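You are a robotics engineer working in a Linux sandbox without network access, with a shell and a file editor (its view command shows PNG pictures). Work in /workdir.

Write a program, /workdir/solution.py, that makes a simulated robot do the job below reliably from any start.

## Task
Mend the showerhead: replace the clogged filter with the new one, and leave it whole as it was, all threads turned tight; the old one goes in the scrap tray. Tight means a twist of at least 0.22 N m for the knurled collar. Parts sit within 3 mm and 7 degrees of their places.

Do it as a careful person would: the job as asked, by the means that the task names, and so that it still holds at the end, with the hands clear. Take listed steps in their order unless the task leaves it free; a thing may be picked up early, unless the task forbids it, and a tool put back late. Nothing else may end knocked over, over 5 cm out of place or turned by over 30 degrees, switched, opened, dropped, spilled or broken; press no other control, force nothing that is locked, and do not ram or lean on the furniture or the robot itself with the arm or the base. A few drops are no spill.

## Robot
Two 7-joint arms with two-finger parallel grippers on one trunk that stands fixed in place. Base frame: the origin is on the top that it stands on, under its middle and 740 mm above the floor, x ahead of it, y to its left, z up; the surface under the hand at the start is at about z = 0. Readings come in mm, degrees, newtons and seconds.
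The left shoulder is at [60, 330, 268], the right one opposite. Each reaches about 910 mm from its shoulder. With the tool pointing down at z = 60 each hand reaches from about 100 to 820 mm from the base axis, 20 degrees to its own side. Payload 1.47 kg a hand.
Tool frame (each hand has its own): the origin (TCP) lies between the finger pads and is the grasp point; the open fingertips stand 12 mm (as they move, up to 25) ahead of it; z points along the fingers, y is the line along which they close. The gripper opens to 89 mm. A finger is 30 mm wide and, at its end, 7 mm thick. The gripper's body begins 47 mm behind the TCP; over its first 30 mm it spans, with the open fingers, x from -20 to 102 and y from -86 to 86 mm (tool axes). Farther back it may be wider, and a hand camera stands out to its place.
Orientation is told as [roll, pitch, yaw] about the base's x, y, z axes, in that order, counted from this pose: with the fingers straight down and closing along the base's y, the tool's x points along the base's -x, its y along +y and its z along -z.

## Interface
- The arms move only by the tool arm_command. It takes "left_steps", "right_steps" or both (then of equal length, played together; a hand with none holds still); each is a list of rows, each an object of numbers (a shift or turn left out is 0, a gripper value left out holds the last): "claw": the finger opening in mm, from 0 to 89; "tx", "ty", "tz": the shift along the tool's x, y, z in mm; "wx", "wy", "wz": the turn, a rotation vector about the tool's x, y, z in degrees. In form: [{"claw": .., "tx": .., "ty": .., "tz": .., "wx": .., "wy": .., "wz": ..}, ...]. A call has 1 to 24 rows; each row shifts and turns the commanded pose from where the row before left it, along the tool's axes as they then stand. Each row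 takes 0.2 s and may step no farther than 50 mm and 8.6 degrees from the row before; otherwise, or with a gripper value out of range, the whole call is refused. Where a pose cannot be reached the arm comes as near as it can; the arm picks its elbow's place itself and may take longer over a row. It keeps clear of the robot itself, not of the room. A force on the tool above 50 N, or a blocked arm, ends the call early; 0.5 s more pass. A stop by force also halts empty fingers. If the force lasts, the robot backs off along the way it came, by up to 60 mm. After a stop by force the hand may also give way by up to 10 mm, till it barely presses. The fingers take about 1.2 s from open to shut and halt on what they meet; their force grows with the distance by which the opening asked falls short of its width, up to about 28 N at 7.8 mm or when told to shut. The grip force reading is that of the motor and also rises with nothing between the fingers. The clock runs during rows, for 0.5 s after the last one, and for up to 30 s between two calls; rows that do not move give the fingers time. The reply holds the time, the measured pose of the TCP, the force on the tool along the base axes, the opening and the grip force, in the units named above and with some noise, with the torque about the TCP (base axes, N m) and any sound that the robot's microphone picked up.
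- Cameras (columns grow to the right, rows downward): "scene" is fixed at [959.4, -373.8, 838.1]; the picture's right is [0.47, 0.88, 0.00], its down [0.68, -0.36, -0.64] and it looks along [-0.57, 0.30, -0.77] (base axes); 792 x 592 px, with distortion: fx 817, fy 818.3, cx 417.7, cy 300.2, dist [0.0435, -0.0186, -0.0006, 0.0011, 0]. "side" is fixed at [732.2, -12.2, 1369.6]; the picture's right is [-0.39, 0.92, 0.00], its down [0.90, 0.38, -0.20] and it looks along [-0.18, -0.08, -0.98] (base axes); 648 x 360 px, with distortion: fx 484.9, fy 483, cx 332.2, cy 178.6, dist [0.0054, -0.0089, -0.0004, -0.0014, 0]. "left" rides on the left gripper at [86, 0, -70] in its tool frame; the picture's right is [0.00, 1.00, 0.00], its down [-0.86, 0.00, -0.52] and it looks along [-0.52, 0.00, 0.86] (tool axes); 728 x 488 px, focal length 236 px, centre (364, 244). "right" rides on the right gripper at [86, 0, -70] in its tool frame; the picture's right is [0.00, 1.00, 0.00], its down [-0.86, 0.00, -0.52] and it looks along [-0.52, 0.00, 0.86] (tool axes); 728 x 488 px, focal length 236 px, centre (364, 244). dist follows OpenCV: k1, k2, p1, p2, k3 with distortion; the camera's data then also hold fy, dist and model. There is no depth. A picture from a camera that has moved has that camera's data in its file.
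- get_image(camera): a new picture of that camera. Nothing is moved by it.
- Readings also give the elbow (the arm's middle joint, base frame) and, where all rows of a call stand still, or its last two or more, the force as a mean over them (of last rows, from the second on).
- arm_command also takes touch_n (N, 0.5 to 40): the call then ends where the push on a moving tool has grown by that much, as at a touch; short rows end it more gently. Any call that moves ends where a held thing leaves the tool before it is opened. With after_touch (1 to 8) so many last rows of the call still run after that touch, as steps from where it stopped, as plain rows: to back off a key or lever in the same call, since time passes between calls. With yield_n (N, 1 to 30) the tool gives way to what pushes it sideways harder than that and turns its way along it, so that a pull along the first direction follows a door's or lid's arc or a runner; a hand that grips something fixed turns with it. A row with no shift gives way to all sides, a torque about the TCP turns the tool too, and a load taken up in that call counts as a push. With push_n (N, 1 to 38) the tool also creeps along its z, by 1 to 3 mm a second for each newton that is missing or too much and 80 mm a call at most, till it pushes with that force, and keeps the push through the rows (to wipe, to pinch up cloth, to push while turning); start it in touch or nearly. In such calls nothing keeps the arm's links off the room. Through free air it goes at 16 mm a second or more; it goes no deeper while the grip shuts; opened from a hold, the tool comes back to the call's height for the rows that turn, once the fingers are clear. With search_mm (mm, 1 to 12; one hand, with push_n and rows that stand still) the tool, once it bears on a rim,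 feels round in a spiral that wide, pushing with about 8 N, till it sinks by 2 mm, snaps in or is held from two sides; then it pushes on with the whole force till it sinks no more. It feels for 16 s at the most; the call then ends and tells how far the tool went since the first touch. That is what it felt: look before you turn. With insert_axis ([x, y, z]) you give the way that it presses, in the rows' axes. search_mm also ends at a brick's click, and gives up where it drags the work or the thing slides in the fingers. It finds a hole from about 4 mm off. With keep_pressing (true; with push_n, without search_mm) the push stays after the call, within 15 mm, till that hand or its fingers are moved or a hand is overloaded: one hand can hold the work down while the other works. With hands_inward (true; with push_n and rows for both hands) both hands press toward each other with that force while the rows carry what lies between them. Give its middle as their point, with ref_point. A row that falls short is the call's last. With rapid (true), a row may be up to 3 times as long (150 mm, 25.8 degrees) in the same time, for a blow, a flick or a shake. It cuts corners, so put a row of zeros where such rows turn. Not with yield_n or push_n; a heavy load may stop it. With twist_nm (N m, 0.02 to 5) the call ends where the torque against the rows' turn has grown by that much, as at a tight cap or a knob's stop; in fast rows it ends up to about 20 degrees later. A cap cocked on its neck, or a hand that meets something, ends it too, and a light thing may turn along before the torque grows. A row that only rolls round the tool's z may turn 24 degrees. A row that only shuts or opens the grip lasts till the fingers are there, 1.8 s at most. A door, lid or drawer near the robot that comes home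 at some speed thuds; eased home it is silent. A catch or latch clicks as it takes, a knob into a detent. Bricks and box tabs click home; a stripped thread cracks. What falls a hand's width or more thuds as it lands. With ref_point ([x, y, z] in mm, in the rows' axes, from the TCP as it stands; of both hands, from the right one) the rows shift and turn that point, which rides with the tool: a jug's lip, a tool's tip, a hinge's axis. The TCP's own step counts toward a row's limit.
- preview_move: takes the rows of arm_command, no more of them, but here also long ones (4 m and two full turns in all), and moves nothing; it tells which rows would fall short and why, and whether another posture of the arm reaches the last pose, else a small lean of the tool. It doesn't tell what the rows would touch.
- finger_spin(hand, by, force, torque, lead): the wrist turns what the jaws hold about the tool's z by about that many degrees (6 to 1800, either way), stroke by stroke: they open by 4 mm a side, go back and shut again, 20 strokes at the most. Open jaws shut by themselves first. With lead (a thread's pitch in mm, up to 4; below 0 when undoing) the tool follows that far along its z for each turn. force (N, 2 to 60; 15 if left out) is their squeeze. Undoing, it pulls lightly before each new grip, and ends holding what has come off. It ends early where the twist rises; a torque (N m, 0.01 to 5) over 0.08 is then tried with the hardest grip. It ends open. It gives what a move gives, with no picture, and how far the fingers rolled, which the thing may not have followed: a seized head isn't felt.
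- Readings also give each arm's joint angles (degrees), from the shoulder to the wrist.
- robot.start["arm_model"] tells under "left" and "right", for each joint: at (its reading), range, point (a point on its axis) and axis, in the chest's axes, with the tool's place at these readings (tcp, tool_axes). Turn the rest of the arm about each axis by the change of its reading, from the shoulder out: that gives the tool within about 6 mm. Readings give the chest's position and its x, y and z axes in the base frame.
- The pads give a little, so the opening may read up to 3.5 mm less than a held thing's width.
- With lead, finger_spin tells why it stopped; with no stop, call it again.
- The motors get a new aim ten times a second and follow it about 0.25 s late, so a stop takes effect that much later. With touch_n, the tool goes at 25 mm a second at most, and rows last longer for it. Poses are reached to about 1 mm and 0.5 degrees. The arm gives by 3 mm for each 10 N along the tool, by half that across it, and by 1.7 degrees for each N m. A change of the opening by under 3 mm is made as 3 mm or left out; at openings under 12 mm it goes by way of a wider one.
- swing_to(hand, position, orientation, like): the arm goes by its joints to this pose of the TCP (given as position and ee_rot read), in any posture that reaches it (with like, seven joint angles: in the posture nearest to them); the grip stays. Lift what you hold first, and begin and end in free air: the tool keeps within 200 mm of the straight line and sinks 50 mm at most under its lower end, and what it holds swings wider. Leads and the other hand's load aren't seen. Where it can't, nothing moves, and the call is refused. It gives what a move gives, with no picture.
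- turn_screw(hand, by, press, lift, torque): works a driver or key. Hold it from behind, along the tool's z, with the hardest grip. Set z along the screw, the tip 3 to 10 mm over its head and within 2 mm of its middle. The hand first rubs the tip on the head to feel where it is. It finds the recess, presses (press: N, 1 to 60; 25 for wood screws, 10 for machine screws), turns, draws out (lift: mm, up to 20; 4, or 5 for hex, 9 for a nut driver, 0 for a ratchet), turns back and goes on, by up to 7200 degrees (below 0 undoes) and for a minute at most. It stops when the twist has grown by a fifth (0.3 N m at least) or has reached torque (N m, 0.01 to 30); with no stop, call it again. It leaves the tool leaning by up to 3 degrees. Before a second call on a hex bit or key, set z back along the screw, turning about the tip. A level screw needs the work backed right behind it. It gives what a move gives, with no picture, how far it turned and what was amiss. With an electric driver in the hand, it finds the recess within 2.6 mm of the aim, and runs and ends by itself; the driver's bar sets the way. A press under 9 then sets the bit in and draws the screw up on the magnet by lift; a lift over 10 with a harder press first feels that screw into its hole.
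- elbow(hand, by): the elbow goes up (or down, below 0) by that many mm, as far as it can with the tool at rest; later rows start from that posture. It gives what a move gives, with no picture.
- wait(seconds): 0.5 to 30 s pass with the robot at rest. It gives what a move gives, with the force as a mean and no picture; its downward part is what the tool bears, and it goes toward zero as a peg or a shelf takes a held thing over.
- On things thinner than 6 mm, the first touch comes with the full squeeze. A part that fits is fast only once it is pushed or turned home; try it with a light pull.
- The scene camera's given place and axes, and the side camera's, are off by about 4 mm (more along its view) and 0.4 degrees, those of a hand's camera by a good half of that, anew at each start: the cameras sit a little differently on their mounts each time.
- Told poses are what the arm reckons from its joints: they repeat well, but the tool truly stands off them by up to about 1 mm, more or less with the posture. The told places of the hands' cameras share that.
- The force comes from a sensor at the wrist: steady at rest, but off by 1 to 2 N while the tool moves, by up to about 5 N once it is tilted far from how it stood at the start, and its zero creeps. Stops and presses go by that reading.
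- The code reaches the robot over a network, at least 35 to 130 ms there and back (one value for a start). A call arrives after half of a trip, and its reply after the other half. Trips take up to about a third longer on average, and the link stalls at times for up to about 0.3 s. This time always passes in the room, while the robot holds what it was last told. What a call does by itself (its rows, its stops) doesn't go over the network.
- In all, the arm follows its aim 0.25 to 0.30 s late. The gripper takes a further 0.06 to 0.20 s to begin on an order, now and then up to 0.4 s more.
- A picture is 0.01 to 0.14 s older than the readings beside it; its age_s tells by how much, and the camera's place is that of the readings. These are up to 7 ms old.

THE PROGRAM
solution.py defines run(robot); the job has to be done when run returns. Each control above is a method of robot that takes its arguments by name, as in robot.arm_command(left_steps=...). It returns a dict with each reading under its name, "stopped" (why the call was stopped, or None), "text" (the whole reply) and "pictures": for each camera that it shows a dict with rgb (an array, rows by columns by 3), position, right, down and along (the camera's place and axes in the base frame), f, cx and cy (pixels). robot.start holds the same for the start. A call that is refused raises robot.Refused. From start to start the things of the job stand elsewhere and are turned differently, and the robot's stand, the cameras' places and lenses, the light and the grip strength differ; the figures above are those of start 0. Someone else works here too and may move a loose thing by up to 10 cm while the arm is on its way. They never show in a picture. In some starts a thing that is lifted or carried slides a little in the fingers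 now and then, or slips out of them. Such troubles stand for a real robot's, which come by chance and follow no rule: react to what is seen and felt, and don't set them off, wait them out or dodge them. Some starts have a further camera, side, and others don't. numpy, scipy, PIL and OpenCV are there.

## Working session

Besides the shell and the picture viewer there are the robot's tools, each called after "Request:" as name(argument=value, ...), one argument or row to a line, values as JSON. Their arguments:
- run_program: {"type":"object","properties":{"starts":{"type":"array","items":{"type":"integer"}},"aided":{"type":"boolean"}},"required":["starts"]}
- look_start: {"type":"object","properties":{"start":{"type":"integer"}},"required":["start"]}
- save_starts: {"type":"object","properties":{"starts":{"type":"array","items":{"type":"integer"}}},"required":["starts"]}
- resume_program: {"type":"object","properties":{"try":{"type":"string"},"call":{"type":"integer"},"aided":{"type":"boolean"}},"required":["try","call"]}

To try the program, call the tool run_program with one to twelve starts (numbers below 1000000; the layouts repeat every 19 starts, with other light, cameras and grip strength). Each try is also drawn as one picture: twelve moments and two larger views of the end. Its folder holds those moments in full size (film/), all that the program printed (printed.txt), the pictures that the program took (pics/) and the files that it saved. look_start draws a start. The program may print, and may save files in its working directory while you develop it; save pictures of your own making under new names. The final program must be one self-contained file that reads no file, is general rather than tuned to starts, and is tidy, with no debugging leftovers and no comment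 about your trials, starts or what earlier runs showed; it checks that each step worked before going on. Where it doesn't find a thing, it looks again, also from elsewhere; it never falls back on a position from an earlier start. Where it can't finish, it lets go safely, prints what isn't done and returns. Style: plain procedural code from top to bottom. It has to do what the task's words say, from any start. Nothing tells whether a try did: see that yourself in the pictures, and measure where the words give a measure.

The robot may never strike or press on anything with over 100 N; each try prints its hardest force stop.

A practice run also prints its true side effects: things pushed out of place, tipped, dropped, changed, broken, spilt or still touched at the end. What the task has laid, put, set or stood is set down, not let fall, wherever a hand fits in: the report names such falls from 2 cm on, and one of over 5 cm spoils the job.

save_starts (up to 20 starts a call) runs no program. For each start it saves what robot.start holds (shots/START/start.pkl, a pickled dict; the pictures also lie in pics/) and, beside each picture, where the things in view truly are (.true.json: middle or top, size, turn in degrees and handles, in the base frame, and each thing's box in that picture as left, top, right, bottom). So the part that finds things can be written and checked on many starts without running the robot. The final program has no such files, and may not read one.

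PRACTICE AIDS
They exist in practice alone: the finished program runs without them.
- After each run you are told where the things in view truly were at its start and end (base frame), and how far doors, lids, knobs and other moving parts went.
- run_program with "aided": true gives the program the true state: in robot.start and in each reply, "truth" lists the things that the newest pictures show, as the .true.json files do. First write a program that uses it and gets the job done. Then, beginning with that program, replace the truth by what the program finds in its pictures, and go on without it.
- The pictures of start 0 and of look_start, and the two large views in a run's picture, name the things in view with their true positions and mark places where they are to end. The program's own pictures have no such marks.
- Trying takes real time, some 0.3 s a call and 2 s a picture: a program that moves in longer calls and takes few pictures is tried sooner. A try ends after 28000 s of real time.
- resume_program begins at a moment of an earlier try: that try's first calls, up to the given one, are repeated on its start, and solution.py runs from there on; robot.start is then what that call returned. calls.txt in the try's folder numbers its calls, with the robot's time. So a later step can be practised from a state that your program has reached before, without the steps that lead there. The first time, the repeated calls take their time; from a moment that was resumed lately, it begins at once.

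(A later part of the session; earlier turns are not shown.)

View /workdir/tmp/m0.png

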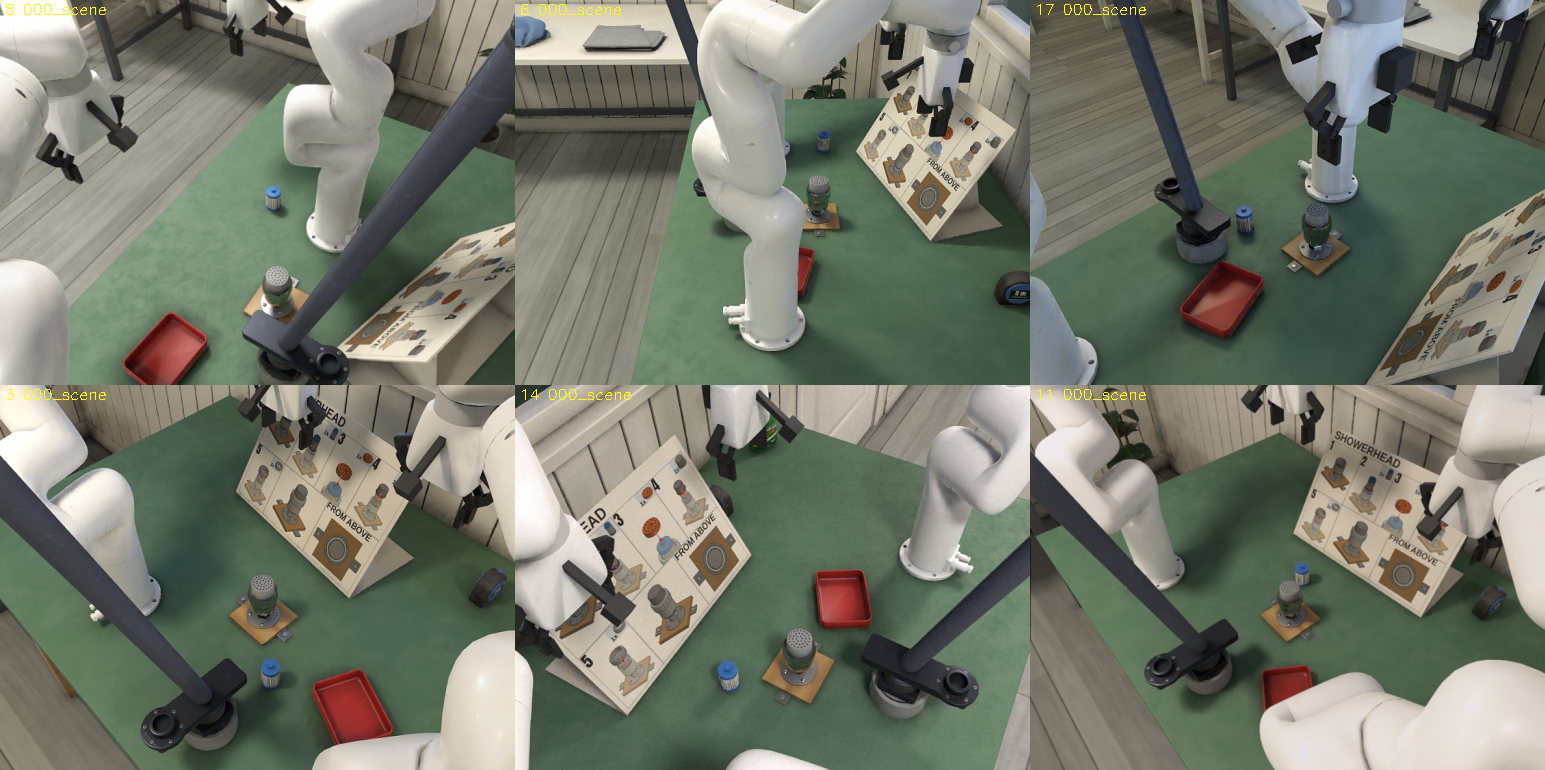

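View /workdir/tmp/a.png

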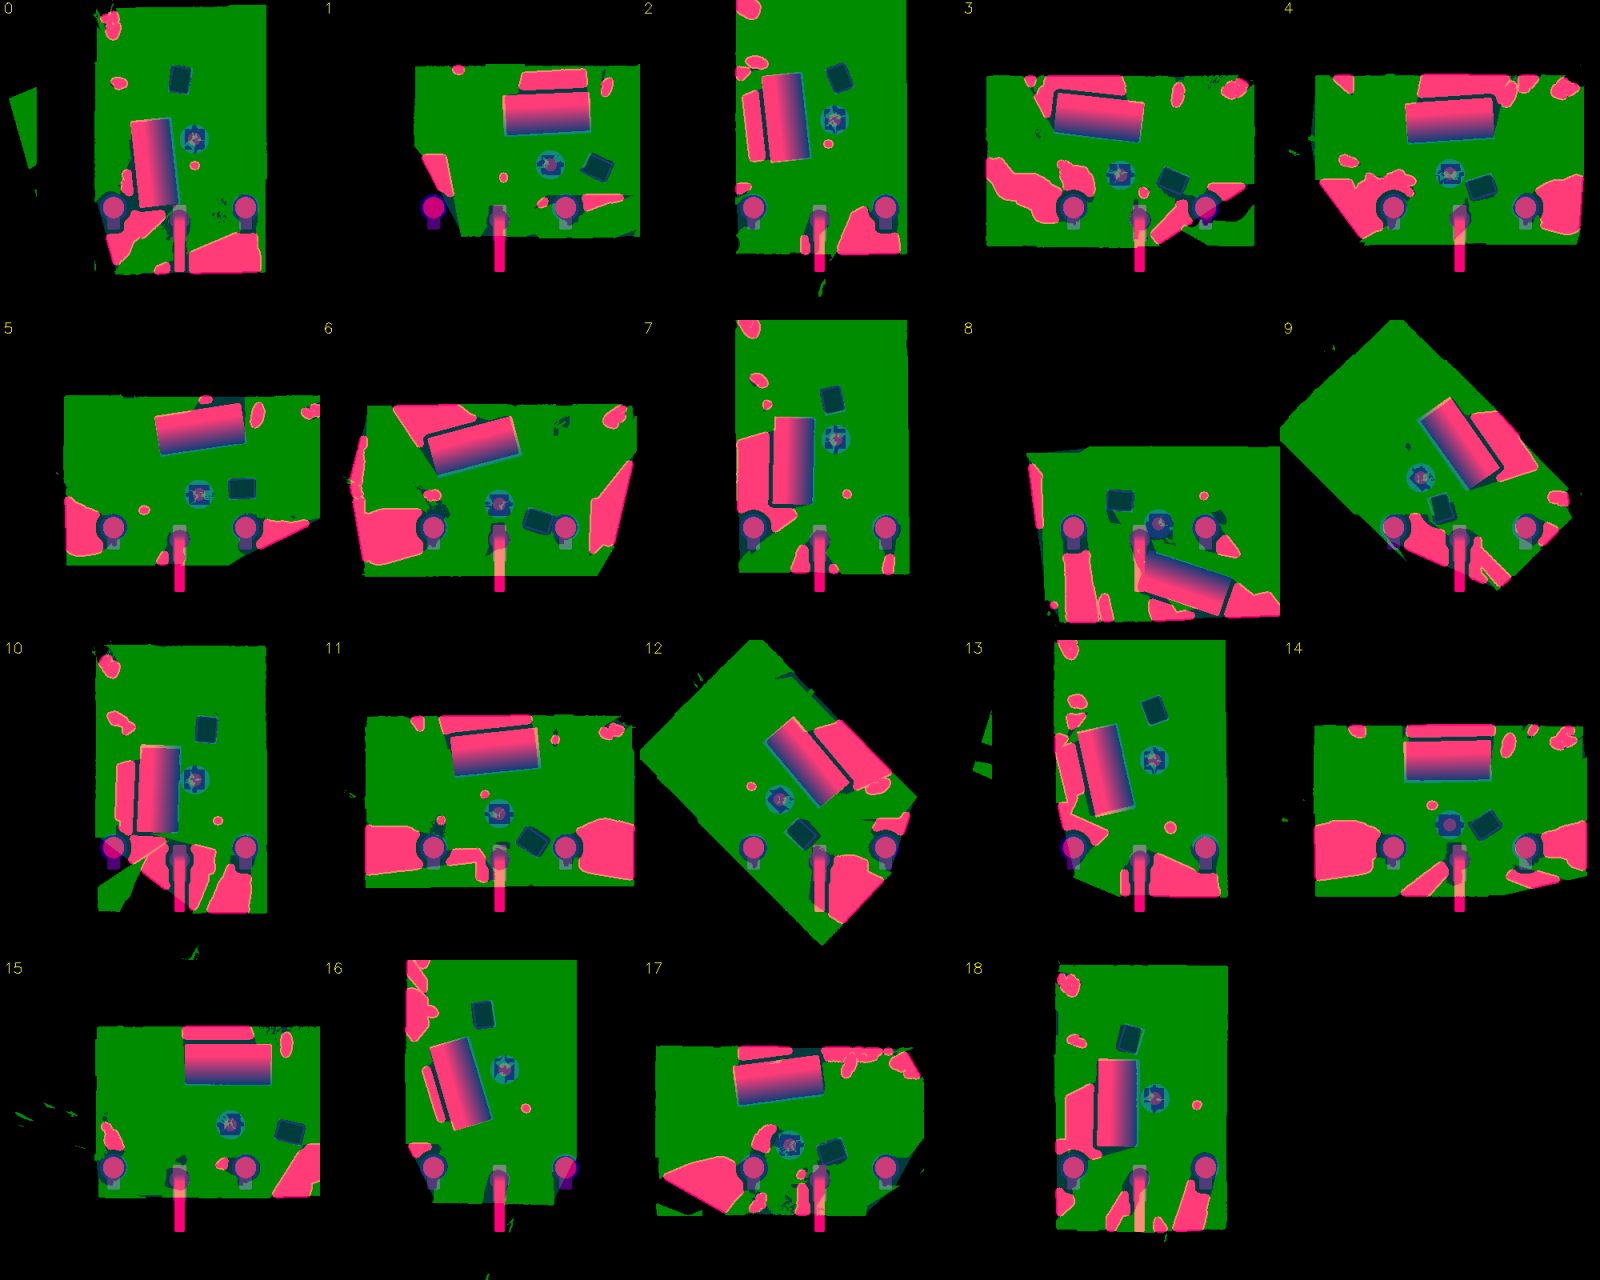

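```bash
cd /workdir; cat runs/*/printed.txt | grep -o "stop [a-zA-Z].*" | sort | uniq -c | sort -rn | head; grep -h -i "reach\|elbow" runs/00[2-6]*/printed.txt | cut -c1-420 | head -12; sed -n 1,60p runs/008_start0/printed.txt | cut -c1-200 | head -40
```

```text
    290 stop None
      4 stop stopped in row 5 (right hand): the force on the tool changed by as much as was asked; the commanded pose now lies on the row's line, as far along as the tool got
      3 stop stopped in row 3 (right hand): the force on the tool changed by as much as was asked; the commanded pose now lies on the row's line, as far along as the tool got
      2 stop stopped in row 4 (right hand): the force on the tool changed by as much as was asked; the commanded pose now lies on the row's line, as far along as the tool got
      1 stop stopped in row 8 (right hand): the held thing left the tool; the commanded pose is now the measured one
      1 stop stopped in row 5 (right hand): the held thing left the tool; the commanded pose is now the measured one
      1 stop stopped in row 4 (right hand): the force on the tool passed its limit at 50 N (the readings are from after the stop); the commanded pose is now the measured one
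      1 stop stopped in row 3 (right hand): the force on the tool passed its limit at 83 N (the readings are from after the stop); the commanded pose is now the measured one
      1 stop stopped in row 3 (right hand): the force on the tool passed its limit at 55 N (the readings are from after the stop); the commanded pose is now the measured one
      1 stop stopped in row 3 (right hand): the force on the tool passed its limit at 54 N (the readings are from after the stop); the commanded pose is now the measured one
left_elbow: [49.2, 355.1, 564.0]
right_elbow: [353.0, -381.8, 251.1]
right hand out of reach, approached as far as the arm can: row 11 (row 11: joint 7 at its end (1 is at the shoulder); short by 19.0 mm and 7.0 degrees)
dict_keys(['stopped', 'text', 't', 'left_position', 'left_ee_rot', 'left_wrist_force', 'left_torque', 'left_width', 'left_finger_force', 'left_joint angles', 'left_elbow', 'right_position', 'right_ee_rot', 'right_wrist_force', 'right_torque', 'right_width', 'right_finger_force', 'right_joint angles', 'right_elbow', 'right hand out of reach, approached as far as the arm can', "right joints allow a turn about the tool'
left_elbow: [49.2, 355.1, 564.0]
right_elbow: [183.2, -270.9, 532.9]
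goto t 190.1 p [399.1, -75.2, 160.1] rot [-0.2, 0.2, -45.0] F [-0.4, 0.2, -0.1] T [-0.01, -0.06, 0.0] w 41.6 ff 0.0 j [27.8, -3.5, 8.9, 132.7, 0.9, 51.0, -98.8] stop None
goto t 191.8 p [213.6, -93.0, 159.6] rot [0.0, 0.0, -45.0] F [-0.2, 0.0, 0.1] T [0.02, -0.03, -0.01] w 53.6 ff 0.0 j [39.8, -34.8, 17.3, 158.6, 11.8, 55.6, -87.7] stop None
goto t 192.8 p [212.8, -93.0, 112.5] rot [-0.4, 0.1, -45.0] F [-0.6, -0.2, -0.1] T [0.03, -0.09, -0.01] w 53.6 ff 0.1 j [39.9, -28.1, 18.7, 162.8, 12.6, 45.1, -87.5] stop None
goto t 194.6 p [213.2, -92.4, 63.4] rot [-0.3, 0.2, -45.0] F [-0.3, -0.1, 0.3] T [0.02, -0.03, -0.01] w 53.6 ff 0.0 j [39.2, -18.0, 20.5, 165.7, 12.2, 32.0, -86.6] stop None
goto t 195.6 p [214.0, -93.2, 62.2] rot [-0.3, 0.2, -45.0] F [-0.4, -0.1, 0.2] T [0.01, -0.07, -0.01] w 53.6 ff 0.1 j [39.1, -17.8, 20.4, 165.8, 12.2, 31.7, -86.8] stop None
grip t 197.2 p [214.0, -93.2, 62.3] rot [-0.3, 0.2, -45.0] F [-0.3, -0.1, 0.2] T [0.01, -0.05, -0.01] w 34.1 ff 27.6 j [39.1, -17.8, 20.4, 165.8, 12.2, 31.7, -86.7] stop None
goto t 199.2 p [212.3, -93.7, 160.1] rot [-0.3, 0.2, -45.0] F [-0.4, 0.1, -0.5] T [-0.01, -0.07, -0.01] w 34.1 ff 28.1 j [40.6, -34.9, 16.4, 158.5, 11.5, 56.0, -87.3] stop None
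goto t 202.7 p [398.8, -73.7, 161.7] rot [-0.2, 0.2, -45.0] F [-0.4, 0.0, -0.6] T [-0.01, -0.06, 0.0] w 34.1 ff 28.1 j [29.3, -3.5, 7.6, 132.4, 0.8, 51.3, -98.5] stop None
goto t 203.6 p [400.3, -74.5, 158.9] rot [-0.3, 0.2, -45.0] F [-0.5, -0.3, -0.6] T [0.03, -0.07, -0.01] w 34.1 ff 27.8 j [29.2, -3.1, 7.5, 132.4, 0.8, 50.9, -98.7] stop None
cmd t 207.4 p [399.8, -74.8, 106.5] rot [-0.2, 0.2, -45.0] F [-0.6, -0.2, 0.5] T [0.0, -0.09, -0.01] w 34.1 ff 27.5 j [29.0, 2.5, 7.8, 136.0, -0.2, 41.8, -98.0] stop stopped in row 15 (right hand): th
       {'stopped in row 15 (right hand)': "the force on the tool changed by as much as was asked; the commanded pose now lies on the row's line, as far along as the tool got"}
      {'name': 'new filter', 'centre': [400.0, -74.0, 74.0], 'size': [36.0, 36.0, 60.0], 'yaw': 73.0, 'tilt': 0, 'foot_top_z': [44.0, 104.0]}
grip t 209.0 p [399.8, -74.8, 106.5] rot [-0.2, 0.2, -45.0] F [-0.5, -0.1, 0.0] T [0.0, -0.08, -0.01] w 53.6 ff 0.1 j [29.1, 2.5, 7.8, 136.0, -0.2, 41.8, -98.0] stop None
goto t 210.9 p [401.0, -75.3, 158.8] rot [-0.3, 0.2, -45.0] F [-0.5, -0.1, -0.2] T [0.01, -0.07, -0.01] w 53.6 ff 0.1 j [28.8, -3.1, 7.9, 132.4, 0.8, 50.9, -98.9] stop None
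      {'name': 'new filter', 'centre': [400.0, -74.0, 74.0], 'size': [36.0, 36.0, 60.0], 'yaw': 73.0, 'tilt': 0, 'foot_top_z': [44.0, 104.0]}
goto t 212.7 p [320.4, -204.6, 159.5] rot [-0.1, 0.2, -45.1] F [-0.4, 0.1, -0.1] T [-0.01, -0.06, -0.01] w 53.6 ff 0.0 j [24.9, -31.6, 0.7, 157.5, 0.7, 54.2, -109.8] stop None
goto t 214.0 p [320.8, -204.6, 75.1] rot [-0.2, 0.1, -45.0] F [-0.5, -0.1, -0.1] T [0.02, -0.07, -0.01] w 53.6 ff 0.0 j [25.1, -18.2, 0.6, 164.2, 0.4, 34.3, -109.6] stop None
goto t 215.7 p [321.0, -205.4, 25.3] rot [-0.1, 0.1, -45.0] F [-0.6, -0.1, -0.1] T [0.01, -0.1, -0.01] w 53.6 ff 0.2 j [25.1, -6.4, 0.4, 165.6, 0.2, 20.9, -109.7] stop None
goto t 216.5 p [319.7, -205.1, 25.2] rot [-0.1, 0.0, -45.0] F [-0.4, -0.1, 0.0] T [0.02, -0.06, -0.01] w 53.6 ff 0.0 j [25.2, -6.5, 0.5, 165.8, 0.2, 20.8, -109.5] stop None
grip t 218.0 p [319.7, -205.1, 25.2] rot [-0.1, 0.0, -45.0] F [-0.3, 0.0, 0.3] T [0.01, -0.04, -0.01] w 34.8 ff 28.2 j [25.2, -6.5, 0.6, 165.8, 0.2, 20.8, -109.5] stop None
goto t 220.1 p [321.5, -205.2, 140.1] rot [-0.1, 0.0, -45.0] F [-0.6, -0.1, -0.1] T [-0.01, -0.09, -0.02] w 34.8 ff 28.4 j [25.4, -29.3, 0.1, 159.5, 0.1, 49.8, -109.5] stop None
goto t 222.5 p [400.1, -74.3, 139.8] rot [-0.1, 0.0, -45.0] F [-0.5, -0.1, -0.2] T [0.0, -0.08, -0.01] w 34.8 ff 27.8 j [29.8, -1.3, 7.1, 134.1, 0.3, 47.3, -98.3] stop None
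goto t 223.4 p [400.0, -74.6, 139.8] rot [-0.1, 0.0, -45.0] F [-0.4, -0.2, -0.1] T [0.02, -0.06, -0.01] w 34.8 ff 27.2 j [29.8, -1.4, 7.1, 134.1, 0.3, 47.3, -98.3] stop None
cmd t 226.6 p [400.3, -74.5, 122.1] rot [-0.1, 0.0, -45.0] F [-0.7, -0.3, 0.6] T [0.02, -0.08, -0.01] w 34.8 ff 27.4 j [29.7, 0.6, 7.2, 135.2, -0.1, 44.3, -98.1] stop stopped in row 12 (right hand): t
       {'stopped in row 12 (right hand)': "the force on the tool changed by as much as was asked; the commanded pose now lies on the row's line, as far along as the tool got"}
      {'name': 'diffuser disc', 'centre': [401.0, -75.0, 102.0], 'size': [36.0, 36.0, 9.0], 'yaw': 0.0, 'tilt': 0, 'foot_top_z': [97.0, 106.0]}
grip t 228.1 p [400.3, -74.5, 122.1] rot [-0.1, 0.0, -45.0] F [-0.6, -0.2, 0.1] T [0.02, -0.09, -0.01] w 54.1 ff 0.1 j [29.7, 0.6, 7.2, 135.2, -0.1, 44.3, -98.1] stop None
goto t 229.0 p [399.2, -75.2, 159.9] rot [0.0, 0.0, -45.0] F [-0.3, 0.0, -0.1] T [-0.01, -0.05, -0.02] w 54.1 ff 0.0 j [29.5, -3.6, 7.3, 132.9, 0.6, 50.7, -98.6] stop None
      {'name': 'diffuser disc', 'centre': [401.0, -75.0, 102.0], 'size': [36.0, 36.0, 9.0], 'yaw': 0.0, 'tilt': 0, 'foot_top_z': [97.0, 106.0]}
goto t 230.6 p [401.2, -235.2, 160.0] rot [0.1, 0.1, -45.0] F [-0.3, -0.2, 0.0] T [0.01, -0.04, -0.01] w 61.9 ff 0.1 j [20.4, -17.2, -4.9, 146.3, -1.7, 50.8, -118.3] stop None
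goto t 231.7 p [401.3, -235.0, 85.8] rot [-0.2, 0.1, -45.0] F [-0.5, -0.1, 0.4] T [0.01, -0.09, -0.03] w 61.9 ff 0.1 j [20.6, -7.1, -5.2, 151.3, -1.0, 36.0, -118.7] stop None
goto t 233.4 p [401.0, -235.3, 35.1] rot [-0.1, 0.1, -45.0] F [-0.6, 0.0, 0.1] T [-0.01, -0.09, -0.01] w 61.9 ff 0.0 j [20.7, 2.0, -5.1, 152.8, 0.5, 25.3, -119.9] stop None
goto t 234.3 p [401.0, -235.4, 35.5] rot [-0.1, 0.1, -45.0] F [-0.6, -0.1, 0.1] T [0.01, -0.08, -0.01] w 61.9 ff 0.1 j [20.7, 1.9, -5.1, 152.9, 0.5, 25.3, -119.8] stop None
grip t 236.5 p [401.0, -235.4, 35.5] rot [-0.1, 0.1, -45.0] F [-0.6, -0.2, 0.4] T [0.01, -0.08, -0.01] w 43.7 ff 26.9 j [20.7, 1.9, -5.1, 152.9, 0.5, 25.3, -119.8] stop None
goto t 238.6 p [400.0, -234.2, 150.0] rot [-0.1, 0.1, -45.0] F [-0.5, -0.2, -0.1] T [0.02, -0.07, -0.03] w 43.7 ff 26.5 j [20.3, -16.2, -4.6, 147.3, -1.7, 49.0, -118.0] stop None
goto t 240.9 p [400.4, -74.8, 150.0] rot [-0.1, 0.0, -45.0] F [-0.7, -0.4, -0.2] T [0.06, -0.11, -0.01] w 43.7 ff 27.7 j [29.3, -2.4, 7.6, 133.3, 0.4, 49.2, -98.4] stop None
goto t 241.8 p [400.6, -74.9, 150.0] rot [-0.1, 0.0, -45.0] F [-0.6, -0.3, -0.2] T [0.04, -0.1, 0.0] w 43.7 ff 26.6 j [29.3, -2.4, 7.5, 133.3, 0.5, 49.1, -98.5] stop None
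cmd t 245.3 p [400.7, -74.4, 116.1] rot [-0.1, 0.0, -45.0] F [-0.9, -0.4, 0.9] T [0.03, -0.13, -0.01] w 43.7 ff 26.9 j [29.1, 1.3, 7.7, 135.5, -0.2, 43.3, -98.0] stop stopped in row 14 (right hand): t
       {'stopped in row 14 (right hand)': "the force on the tool changed by as much as was asked; the commanded pose now lies on the row's line, as far along as the tool got"}
      {'name': 'spray face', 'centre': [401.0, -75.0, 96.0], 'size': [49.0, 49.0, 30.0], 'yaw': -4.0, 'tilt': 0, 'foot_top_z': [81.0, 112.0]}
```

```bash
cd /workdir; grep -h -i "twist" runs/*/printed.txt | cut -c1-400 | head -5; sed -n '/^def run/,$p' runs/008_start0/solution.py; tail -45 runs/008_start0/printed.txt | cut -c1-260
```

```text
def run(robot):
    init(robot)
    try: job()
    except Stop: print('STOP')
def job():
    h='right'
    H=np.array([400,-74.8]); Y=[0,0,-45]
    go(h,[*H,160],claw=54)
    fetch(h,np.array([213,-93,63.]),54,H,160)
    cmd(h,[{'tz':4}]*15,touch_n=5); pic(h); tr('new filter')
    grip(h,54); go(h,[*H,160]); pic(h); tr('new filter')
    fetch(h,np.array([320.6,-205,25.1]),54,H,140)
    cmd(h,[{'tz':2}]*15,touch_n=5); pic(h); tr('diffuser disc')
    grip(h,54); go(h,[*H,160]); pic(h); tr('diffuser disc')
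    fetch(h,np.array([401,-235,35.4]),62,H,150)
    cmd(h,[{'tz':3}]*15,touch_n=5); pic(h); tr('spray face')
    grip(h,62); go(h,[*H,160]); pic(h); tr('spray face')
    fetch(h,np.array([490.3,-205.3,24.6]),76,H,145)
    go(h,[*H,145],[0,0,-5]);go(h,[*H,145],[0,0,-5])
    cmd(h,[{'tz':4}]*15,touch_n=5); pic(h); tr('knurled collar')
    for i in range(13):
        r=cmd(h,[{'wz':12}]*10,'turn',twist_nm=0.3,push_n=4); pic(h); tr('knurled collar')
        if r['stopped']: break
        cmd(h,[{'claw':68}],'open'); p,R=pose(h); go(h,[*H,p[2]],[0,0,-5]); cmd(h,[{'claw':0}],'shut')
    truth()
goto t 251.0 p [490.7, -205.1, 74.5] rot [-0.1, 0.1, -45.0] F [-0.5, 0.0, 0.3] T [0.0, -0.08, -0.02] w 75.7 ff 0.0 j [18.3, 10.2, -2.1, 132.5, 0.7, 37.4, -119.4] stop None
goto t 252.7 p [489.7, -205.6, 24.2] rot [-0.1, 0.1, -45.0] F [-0.7, -0.2, 0.0] T [0.03, -0.11, -0.02] w 75.7 ff 0.0 j [17.8, 17.3, -1.6, 133.5, 1.1, 29.4, -119.7] stop None
goto t 253.6 p [489.7, -205.5, 24.5] rot [0.0, 0.1, -45.0] F [-0.8, -0.4, 0.1] T [0.05, -0.12, -0.02] w 75.7 ff 0.0 j [17.8, 17.2, -1.6, 133.6, 1.1, 29.3, -119.6] stop None
grip t 255.7 p [489.8, -205.5, 24.6] rot [-0.1, 0.1, -45.0] F [-0.8, -0.2, 0.4] T [0.04, -0.11, -0.01] w 57.7 ff 27.4 j [17.8, 17.2, -1.6, 133.5, 1.0, 29.4, -119.6] stop None
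goto t 257.9 p [490.4, -205.5, 145.0] rot [-0.1, 0.1, -45.0] F [-0.6, -0.1, -0.1] T [0.01, -0.1, -0.03] w 57.7 ff 26.9 j [17.2, 2.2, -1.1, 129.0, 0.1, 49.0, -118.9] stop None
goto t 260.2 p [400.7, -74.6, 145.1] rot [-0.1, 0.0, -45.0] F [-0.7, -0.2, -0.1] T [0.02, -0.1, -0.01] w 57.7 ff 27.2 j [27.1, -1.8, 9.7, 133.6, 0.4, 48.3, -98.5] stop None
goto t 261.2 p [399.2, -74.9, 144.7] rot [-0.1, 0.0, -45.0] F [-0.6, -0.2, -0.2] T [0.03, -0.09, -0.02] w 57.7 ff 27.3 j [27.2, -2.1, 9.7, 133.9, 0.5, 48.2, -98.5] stop None
goto t 263.2 p [400.6, -74.5, 145.5] rot [0.0, 0.1, -5.1] F [-0.7, -0.1, -0.2] T [0.02, -0.11, -0.02] w 57.7 ff 27.6 j [27.7, -1.9, 9.2, 133.6, 0.5, 48.3, -138.4] stop None
goto t 264.1 p [400.1, -75.4, 145.2] rot [0.0, 0.1, -4.7] F [-0.6, -0.1, -0.2] T [0.01, -0.08, -0.02] w 57.7 ff 26.9 j [27.6, -2.0, 9.1, 133.8, 0.5, 48.3, -139.0] stop None
cmd t 267.5 p [399.6, -74.9, 99.0] rot [-0.1, 0.2, -4.7] F [-0.6, -0.2, 0.6] T [-0.01, -0.07, -0.02] w 57.7 ff 26.5 j [27.5, 3.3, 9.3, 136.5, -0.7, 40.5, -137.9] stop stopped in row 13 (right hand): the force on the tool changed by as much as was asked; the co
       {'stopped in row 13 (right hand)': "the force on the tool changed by as much as was asked; the commanded pose now lies on the row's line, as far along as the tool got"}
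      {'name': 'knurled collar', 'centre': [400.0, -75.0, 85.0], 'size': [58.0, 58.0, 20.0], 'yaw': 122.0, 'tilt': 0, 'foot_top_z': [75.0, 95.0]}
turn t 270.3 p [399.0, -75.2, 98.4] rot [0.0, -0.2, -124.8] F [-5.0, -2.3, 4.3] T [0.02, -0.1, 0.02] w 57.7 ff 26.6 j [30.4, 3.2, 6.5, 136.7, -0.6, 40.3, -17.9] stop None
      {'name': 'knurled collar', 'centre': [400.0, -75.0, 84.0], 'size': [58.0, 58.0, 20.0], 'yaw': 2.0, 'tilt': 0, 'foot_top_z': [74.0, 94.0]}
open t 272.0 p [399.0, -75.3, 98.3] rot [0.0, -0.2, -125.0] F [-0.7, -0.1, 0.2] T [0.0, -0.1, -0.02] w 67.6 ff 0.1 j [30.4, 3.2, 6.5, 136.7, -0.6, 40.3, -17.7] stop None
goto t 275.9 p [400.9, -74.4, 97.3] rot [0.2, 0.1, -4.7] F [-0.8, -0.3, 0.1] T [0.05, -0.11, -0.01] w 67.6 ff 0.0 j [24.9, 3.7, 11.9, 136.5, -0.9, 39.9, -137.8] stop None
shut t 277.9 p [400.9, -75.2, 97.4] rot [0.1, 0.1, -4.9] F [-2.0, -2.7, 1.3] T [-0.12, -0.07, -0.01] w 57.7 ff 27.6 j [24.9, 3.6, 11.9, 136.6, -1.0, 39.9, -137.7] stop None
turn t 280.6 p [398.5, -76.4, 96.8] rot [0.0, -0.2, -124.8] F [-6.9, -6.2, 4.0] T [-0.1, -0.08, 0.03] w 57.7 ff 27.9 j [28.4, 3.3, 8.5, 137.0, -0.9, 39.9, -17.7] stop None
      {'name': 'knurled collar', 'centre': [400.0, -75.0, 83.0], 'size': [58.0, 58.0, 20.0], 'yaw': -118.0, 'tilt': 0, 'foot_top_z': [73.0, 93.0]}
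open t 282.5 p [398.4, -76.4, 96.8] rot [0.0, -0.2, -124.8] F [-0.5, -0.4, 0.2] T [0.04, -0.08, -0.01] w 67.6 ff 0.0 j [28.4, 3.3, 8.5, 137.0, -0.9, 39.9, -17.6] stop None
goto t 286.2 p [402.7, -73.2, 96.8] rot [0.4, -0.1, -5.0] F [-0.7, -0.1, 0.2] T [0.01, -0.09, -0.01] w 67.6 ff 0.1 j [22.7, 4.0, 14.1, 136.3, -1.2, 39.5, -137.4] stop None
shut t 288.0 p [402.9, -75.0, 97.4] rot [0.1, -0.1, -5.0] F [-1.9, -4.7, 1.9] T [0.05, -0.15, -0.01] w 57.2 ff 27.0 j [22.7, 3.8, 13.9, 136.3, -1.4, 39.8, -137.4] stop None
turn t 290.7 p [399.1, -75.4, 96.9] rot [0.1, -0.3, -124.7] F [-7.4, -5.1, 1.1] T [-0.05, -0.17, 0.01] w 55.9 ff 24.3 j [26.7, 3.5, 10.3, 136.7, -1.2, 40.1, -17.4] stop None
      {'name': 'knurled collar', 'centre': [400.0, -75.0, 83.0], 'size': [58.0, 58.0, 20.0], 'yaw': 129.0, 'tilt': 0, 'foot_top_z': [73.0, 93.0]}
open t 292.6 p [399.0, -75.4, 96.9] rot [0.1, -0.3, -124.7] F [-0.7, -0.4, 0.2] T [0.05, -0.11, -0.01] w 68.4 ff 0.0 j [26.7, 3.5, 10.3, 136.7, -1.3, 40.1, -17.4] stop None
goto t 296.3 p [403.9, -72.1, 98.4] rot [0.6, -0.1, -5.3] F [-0.8, -0.2, 0.2] T [0.02, -0.12, -0.03] w 68.4 ff 0.1 j [21.0, 4.0, 15.8, 136.1, -1.2, 39.6, -137.1] stop None
shut t 298.1 p [403.8, -75.4, 98.4] rot [0.2, 0.0, -5.6] F [-1.0, -6.4, 2.7] T [-0.17, -0.05, 0.05] w 55.9 ff 27.0 j [20.9, 3.9, 15.6, 136.1, -1.4, 40.0, -136.9] stop None
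turn t 300.8 p [396.6, -78.5, 97.7] rot [-0.1, -0.7, -125.1] F [-14.9, -13.1, 4.8] T [-0.22, -0.15, 0.02] w 55.9 ff 27.9 j [24.9, 3.0, 11.9, 137.0, -1.1, 40.7, -17.3] stop None
      {'name': 'knurled collar', 'centre': [400.0, -75.0, 82.0], 'size': [58.0, 58.0, 20.0], 'yaw': 10.0, 'tilt': 0, 'foot_top_z': [72.0, 92.0]}
open t 302.7 p [396.5, -78.5, 97.7] rot [-0.1, -0.6, -125.1] F [-0.6, -0.3, 0.3] T [0.03, -0.1, -0.02] w 68.4 ff 0.1 j [24.9, 3.0, 11.9, 137.1, -1.1, 40.6, -17.3] stop None
goto t 306.6 p [407.4, -69.5, 100.9] rot [1.1, -0.6, -5.0] F [-2.1, -2.5, -0.3] T [-0.01, -0.12, -0.04] w 68.9 ff 1.1 j [19.5, 4.1, 17.2, 135.8, -1.2, 39.1, -137.4] stop None
shut t 308.6 p [407.7, -75.6, 101.8] rot [0.2, -0.2, -5.3] F [-3.5, -15.5, 5.1] T [-0.42, -0.09, 0.14] w 55.9 ff 27.9 j [19.4, 3.9, 16.8, 135.6, -1.7, 40.4, -137.3] stop None
turn t 311.4 p [398.7, -76.4, 100.8] rot [-0.6, -0.8, -125.2] F [-17.0, -14.6, -1.2] T [-0.29, 0.18, 0.04] w 55.9 ff 28.1 j [23.5, 3.2, 13.3, 136.1, -0.7, 41.7, -17.6] stop None
      {'name': 'knurled collar', 'centre': [400.0, -75.0, 82.0], 'size': [58.0, 58.0, 20.0], 'yaw': -20.0, 'tilt': 0, 'foot_top_z': [72.0, 92.0]}
open t 313.4 p [398.6, -76.5, 100.8] rot [-0.6, -0.7, -125.2] F [-0.8, -0.2, 0.3] T [0.03, -0.12, -0.01] w 68.4 ff 0.0 j [23.4, 3.2, 13.3, 136.2, -0.6, 41.6, -17.6] stop None
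goto t 317.3 p [408.3, -68.6, 107.6] rot [1.0, -1.4, -4.7] F [-1.9, -3.5, 1.3] T [-0.06, -0.08, -0.02] w 69.2 ff 1.9 j [19.2, 3.1, 17.7, 135.7, -1.7, 39.7, -137.1] stop None
shut t 319.4 p [408.9, -76.0, 110.3] rot [0.3, -1.1, -5.0] F [-6.7, -18.3, 11.4] T [-0.49, 0.16, 0.15] w 54.9 ff 27.0 j [18.9, 2.5, 17.3, 135.7, -1.9, 40.9, -137.3] stop None
turn t 321.6 p [399.6, -67.5, 116.1] rot [0.1, 0.6, -82.0] F [-5.1, -1.4, 1.3] T [0.03, 0.02, -0.08] w 43.7 ff 27.6 j [21.0, 1.7, 16.6, 135.2, -0.1, 42.7, -60.4] stop stopped in row 8 (right hand): the held thing left the tool; the commanded pose is now the me
       {'stopped in row 8 (right hand)': 'the held thing left the tool; the commanded pose is now the measured one'}
      {'name': 'knurled collar', 'centre': [400.0, -75.0, 82.0], 'size': [58.0, 58.0, 20.0], 'yaw': -32.0, 'tilt': 0, 'foot_top_z': [72.0, 92.0]}
    {'name': 'new filter', 'centre': [401.0, -75.0, 74.0], 'size': [36.0, 36.0, 60.0], 'yaw': 73.0, 'tilt': 0, 'foot_top_z': [44.0, 104.0]}
    {'name': 'spray face', 'centre': [401.0, -75.0, 96.0], 'size': [49.0, 49.0, 30.0], 'yaw': -32.0, 'tilt': 0, 'foot_top_z': [81.0, 112.0]}
    {'name': 'knurled collar', 'centre': [400.0, -75.0, 82.0], 'size': [58.0, 58.0, 20.0], 'yaw': -32.0, 'tilt': 0, 'foot_top_z': [72.0, 92.0]}
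    {'name': 'scrap tray', 'top': [696.0, -2.0, 4.0], 'size': [124.0, 94.0], 'yaw': -7.0}
    {'name': 'scrap tray', 'centre': [696.0, -2.0, 14.0], 'size': [130.0, 100.0, 28.0], 'yaw': -7.0, 'tilt': 0, 'foot_top_z': [0.0, 28.0]}
```

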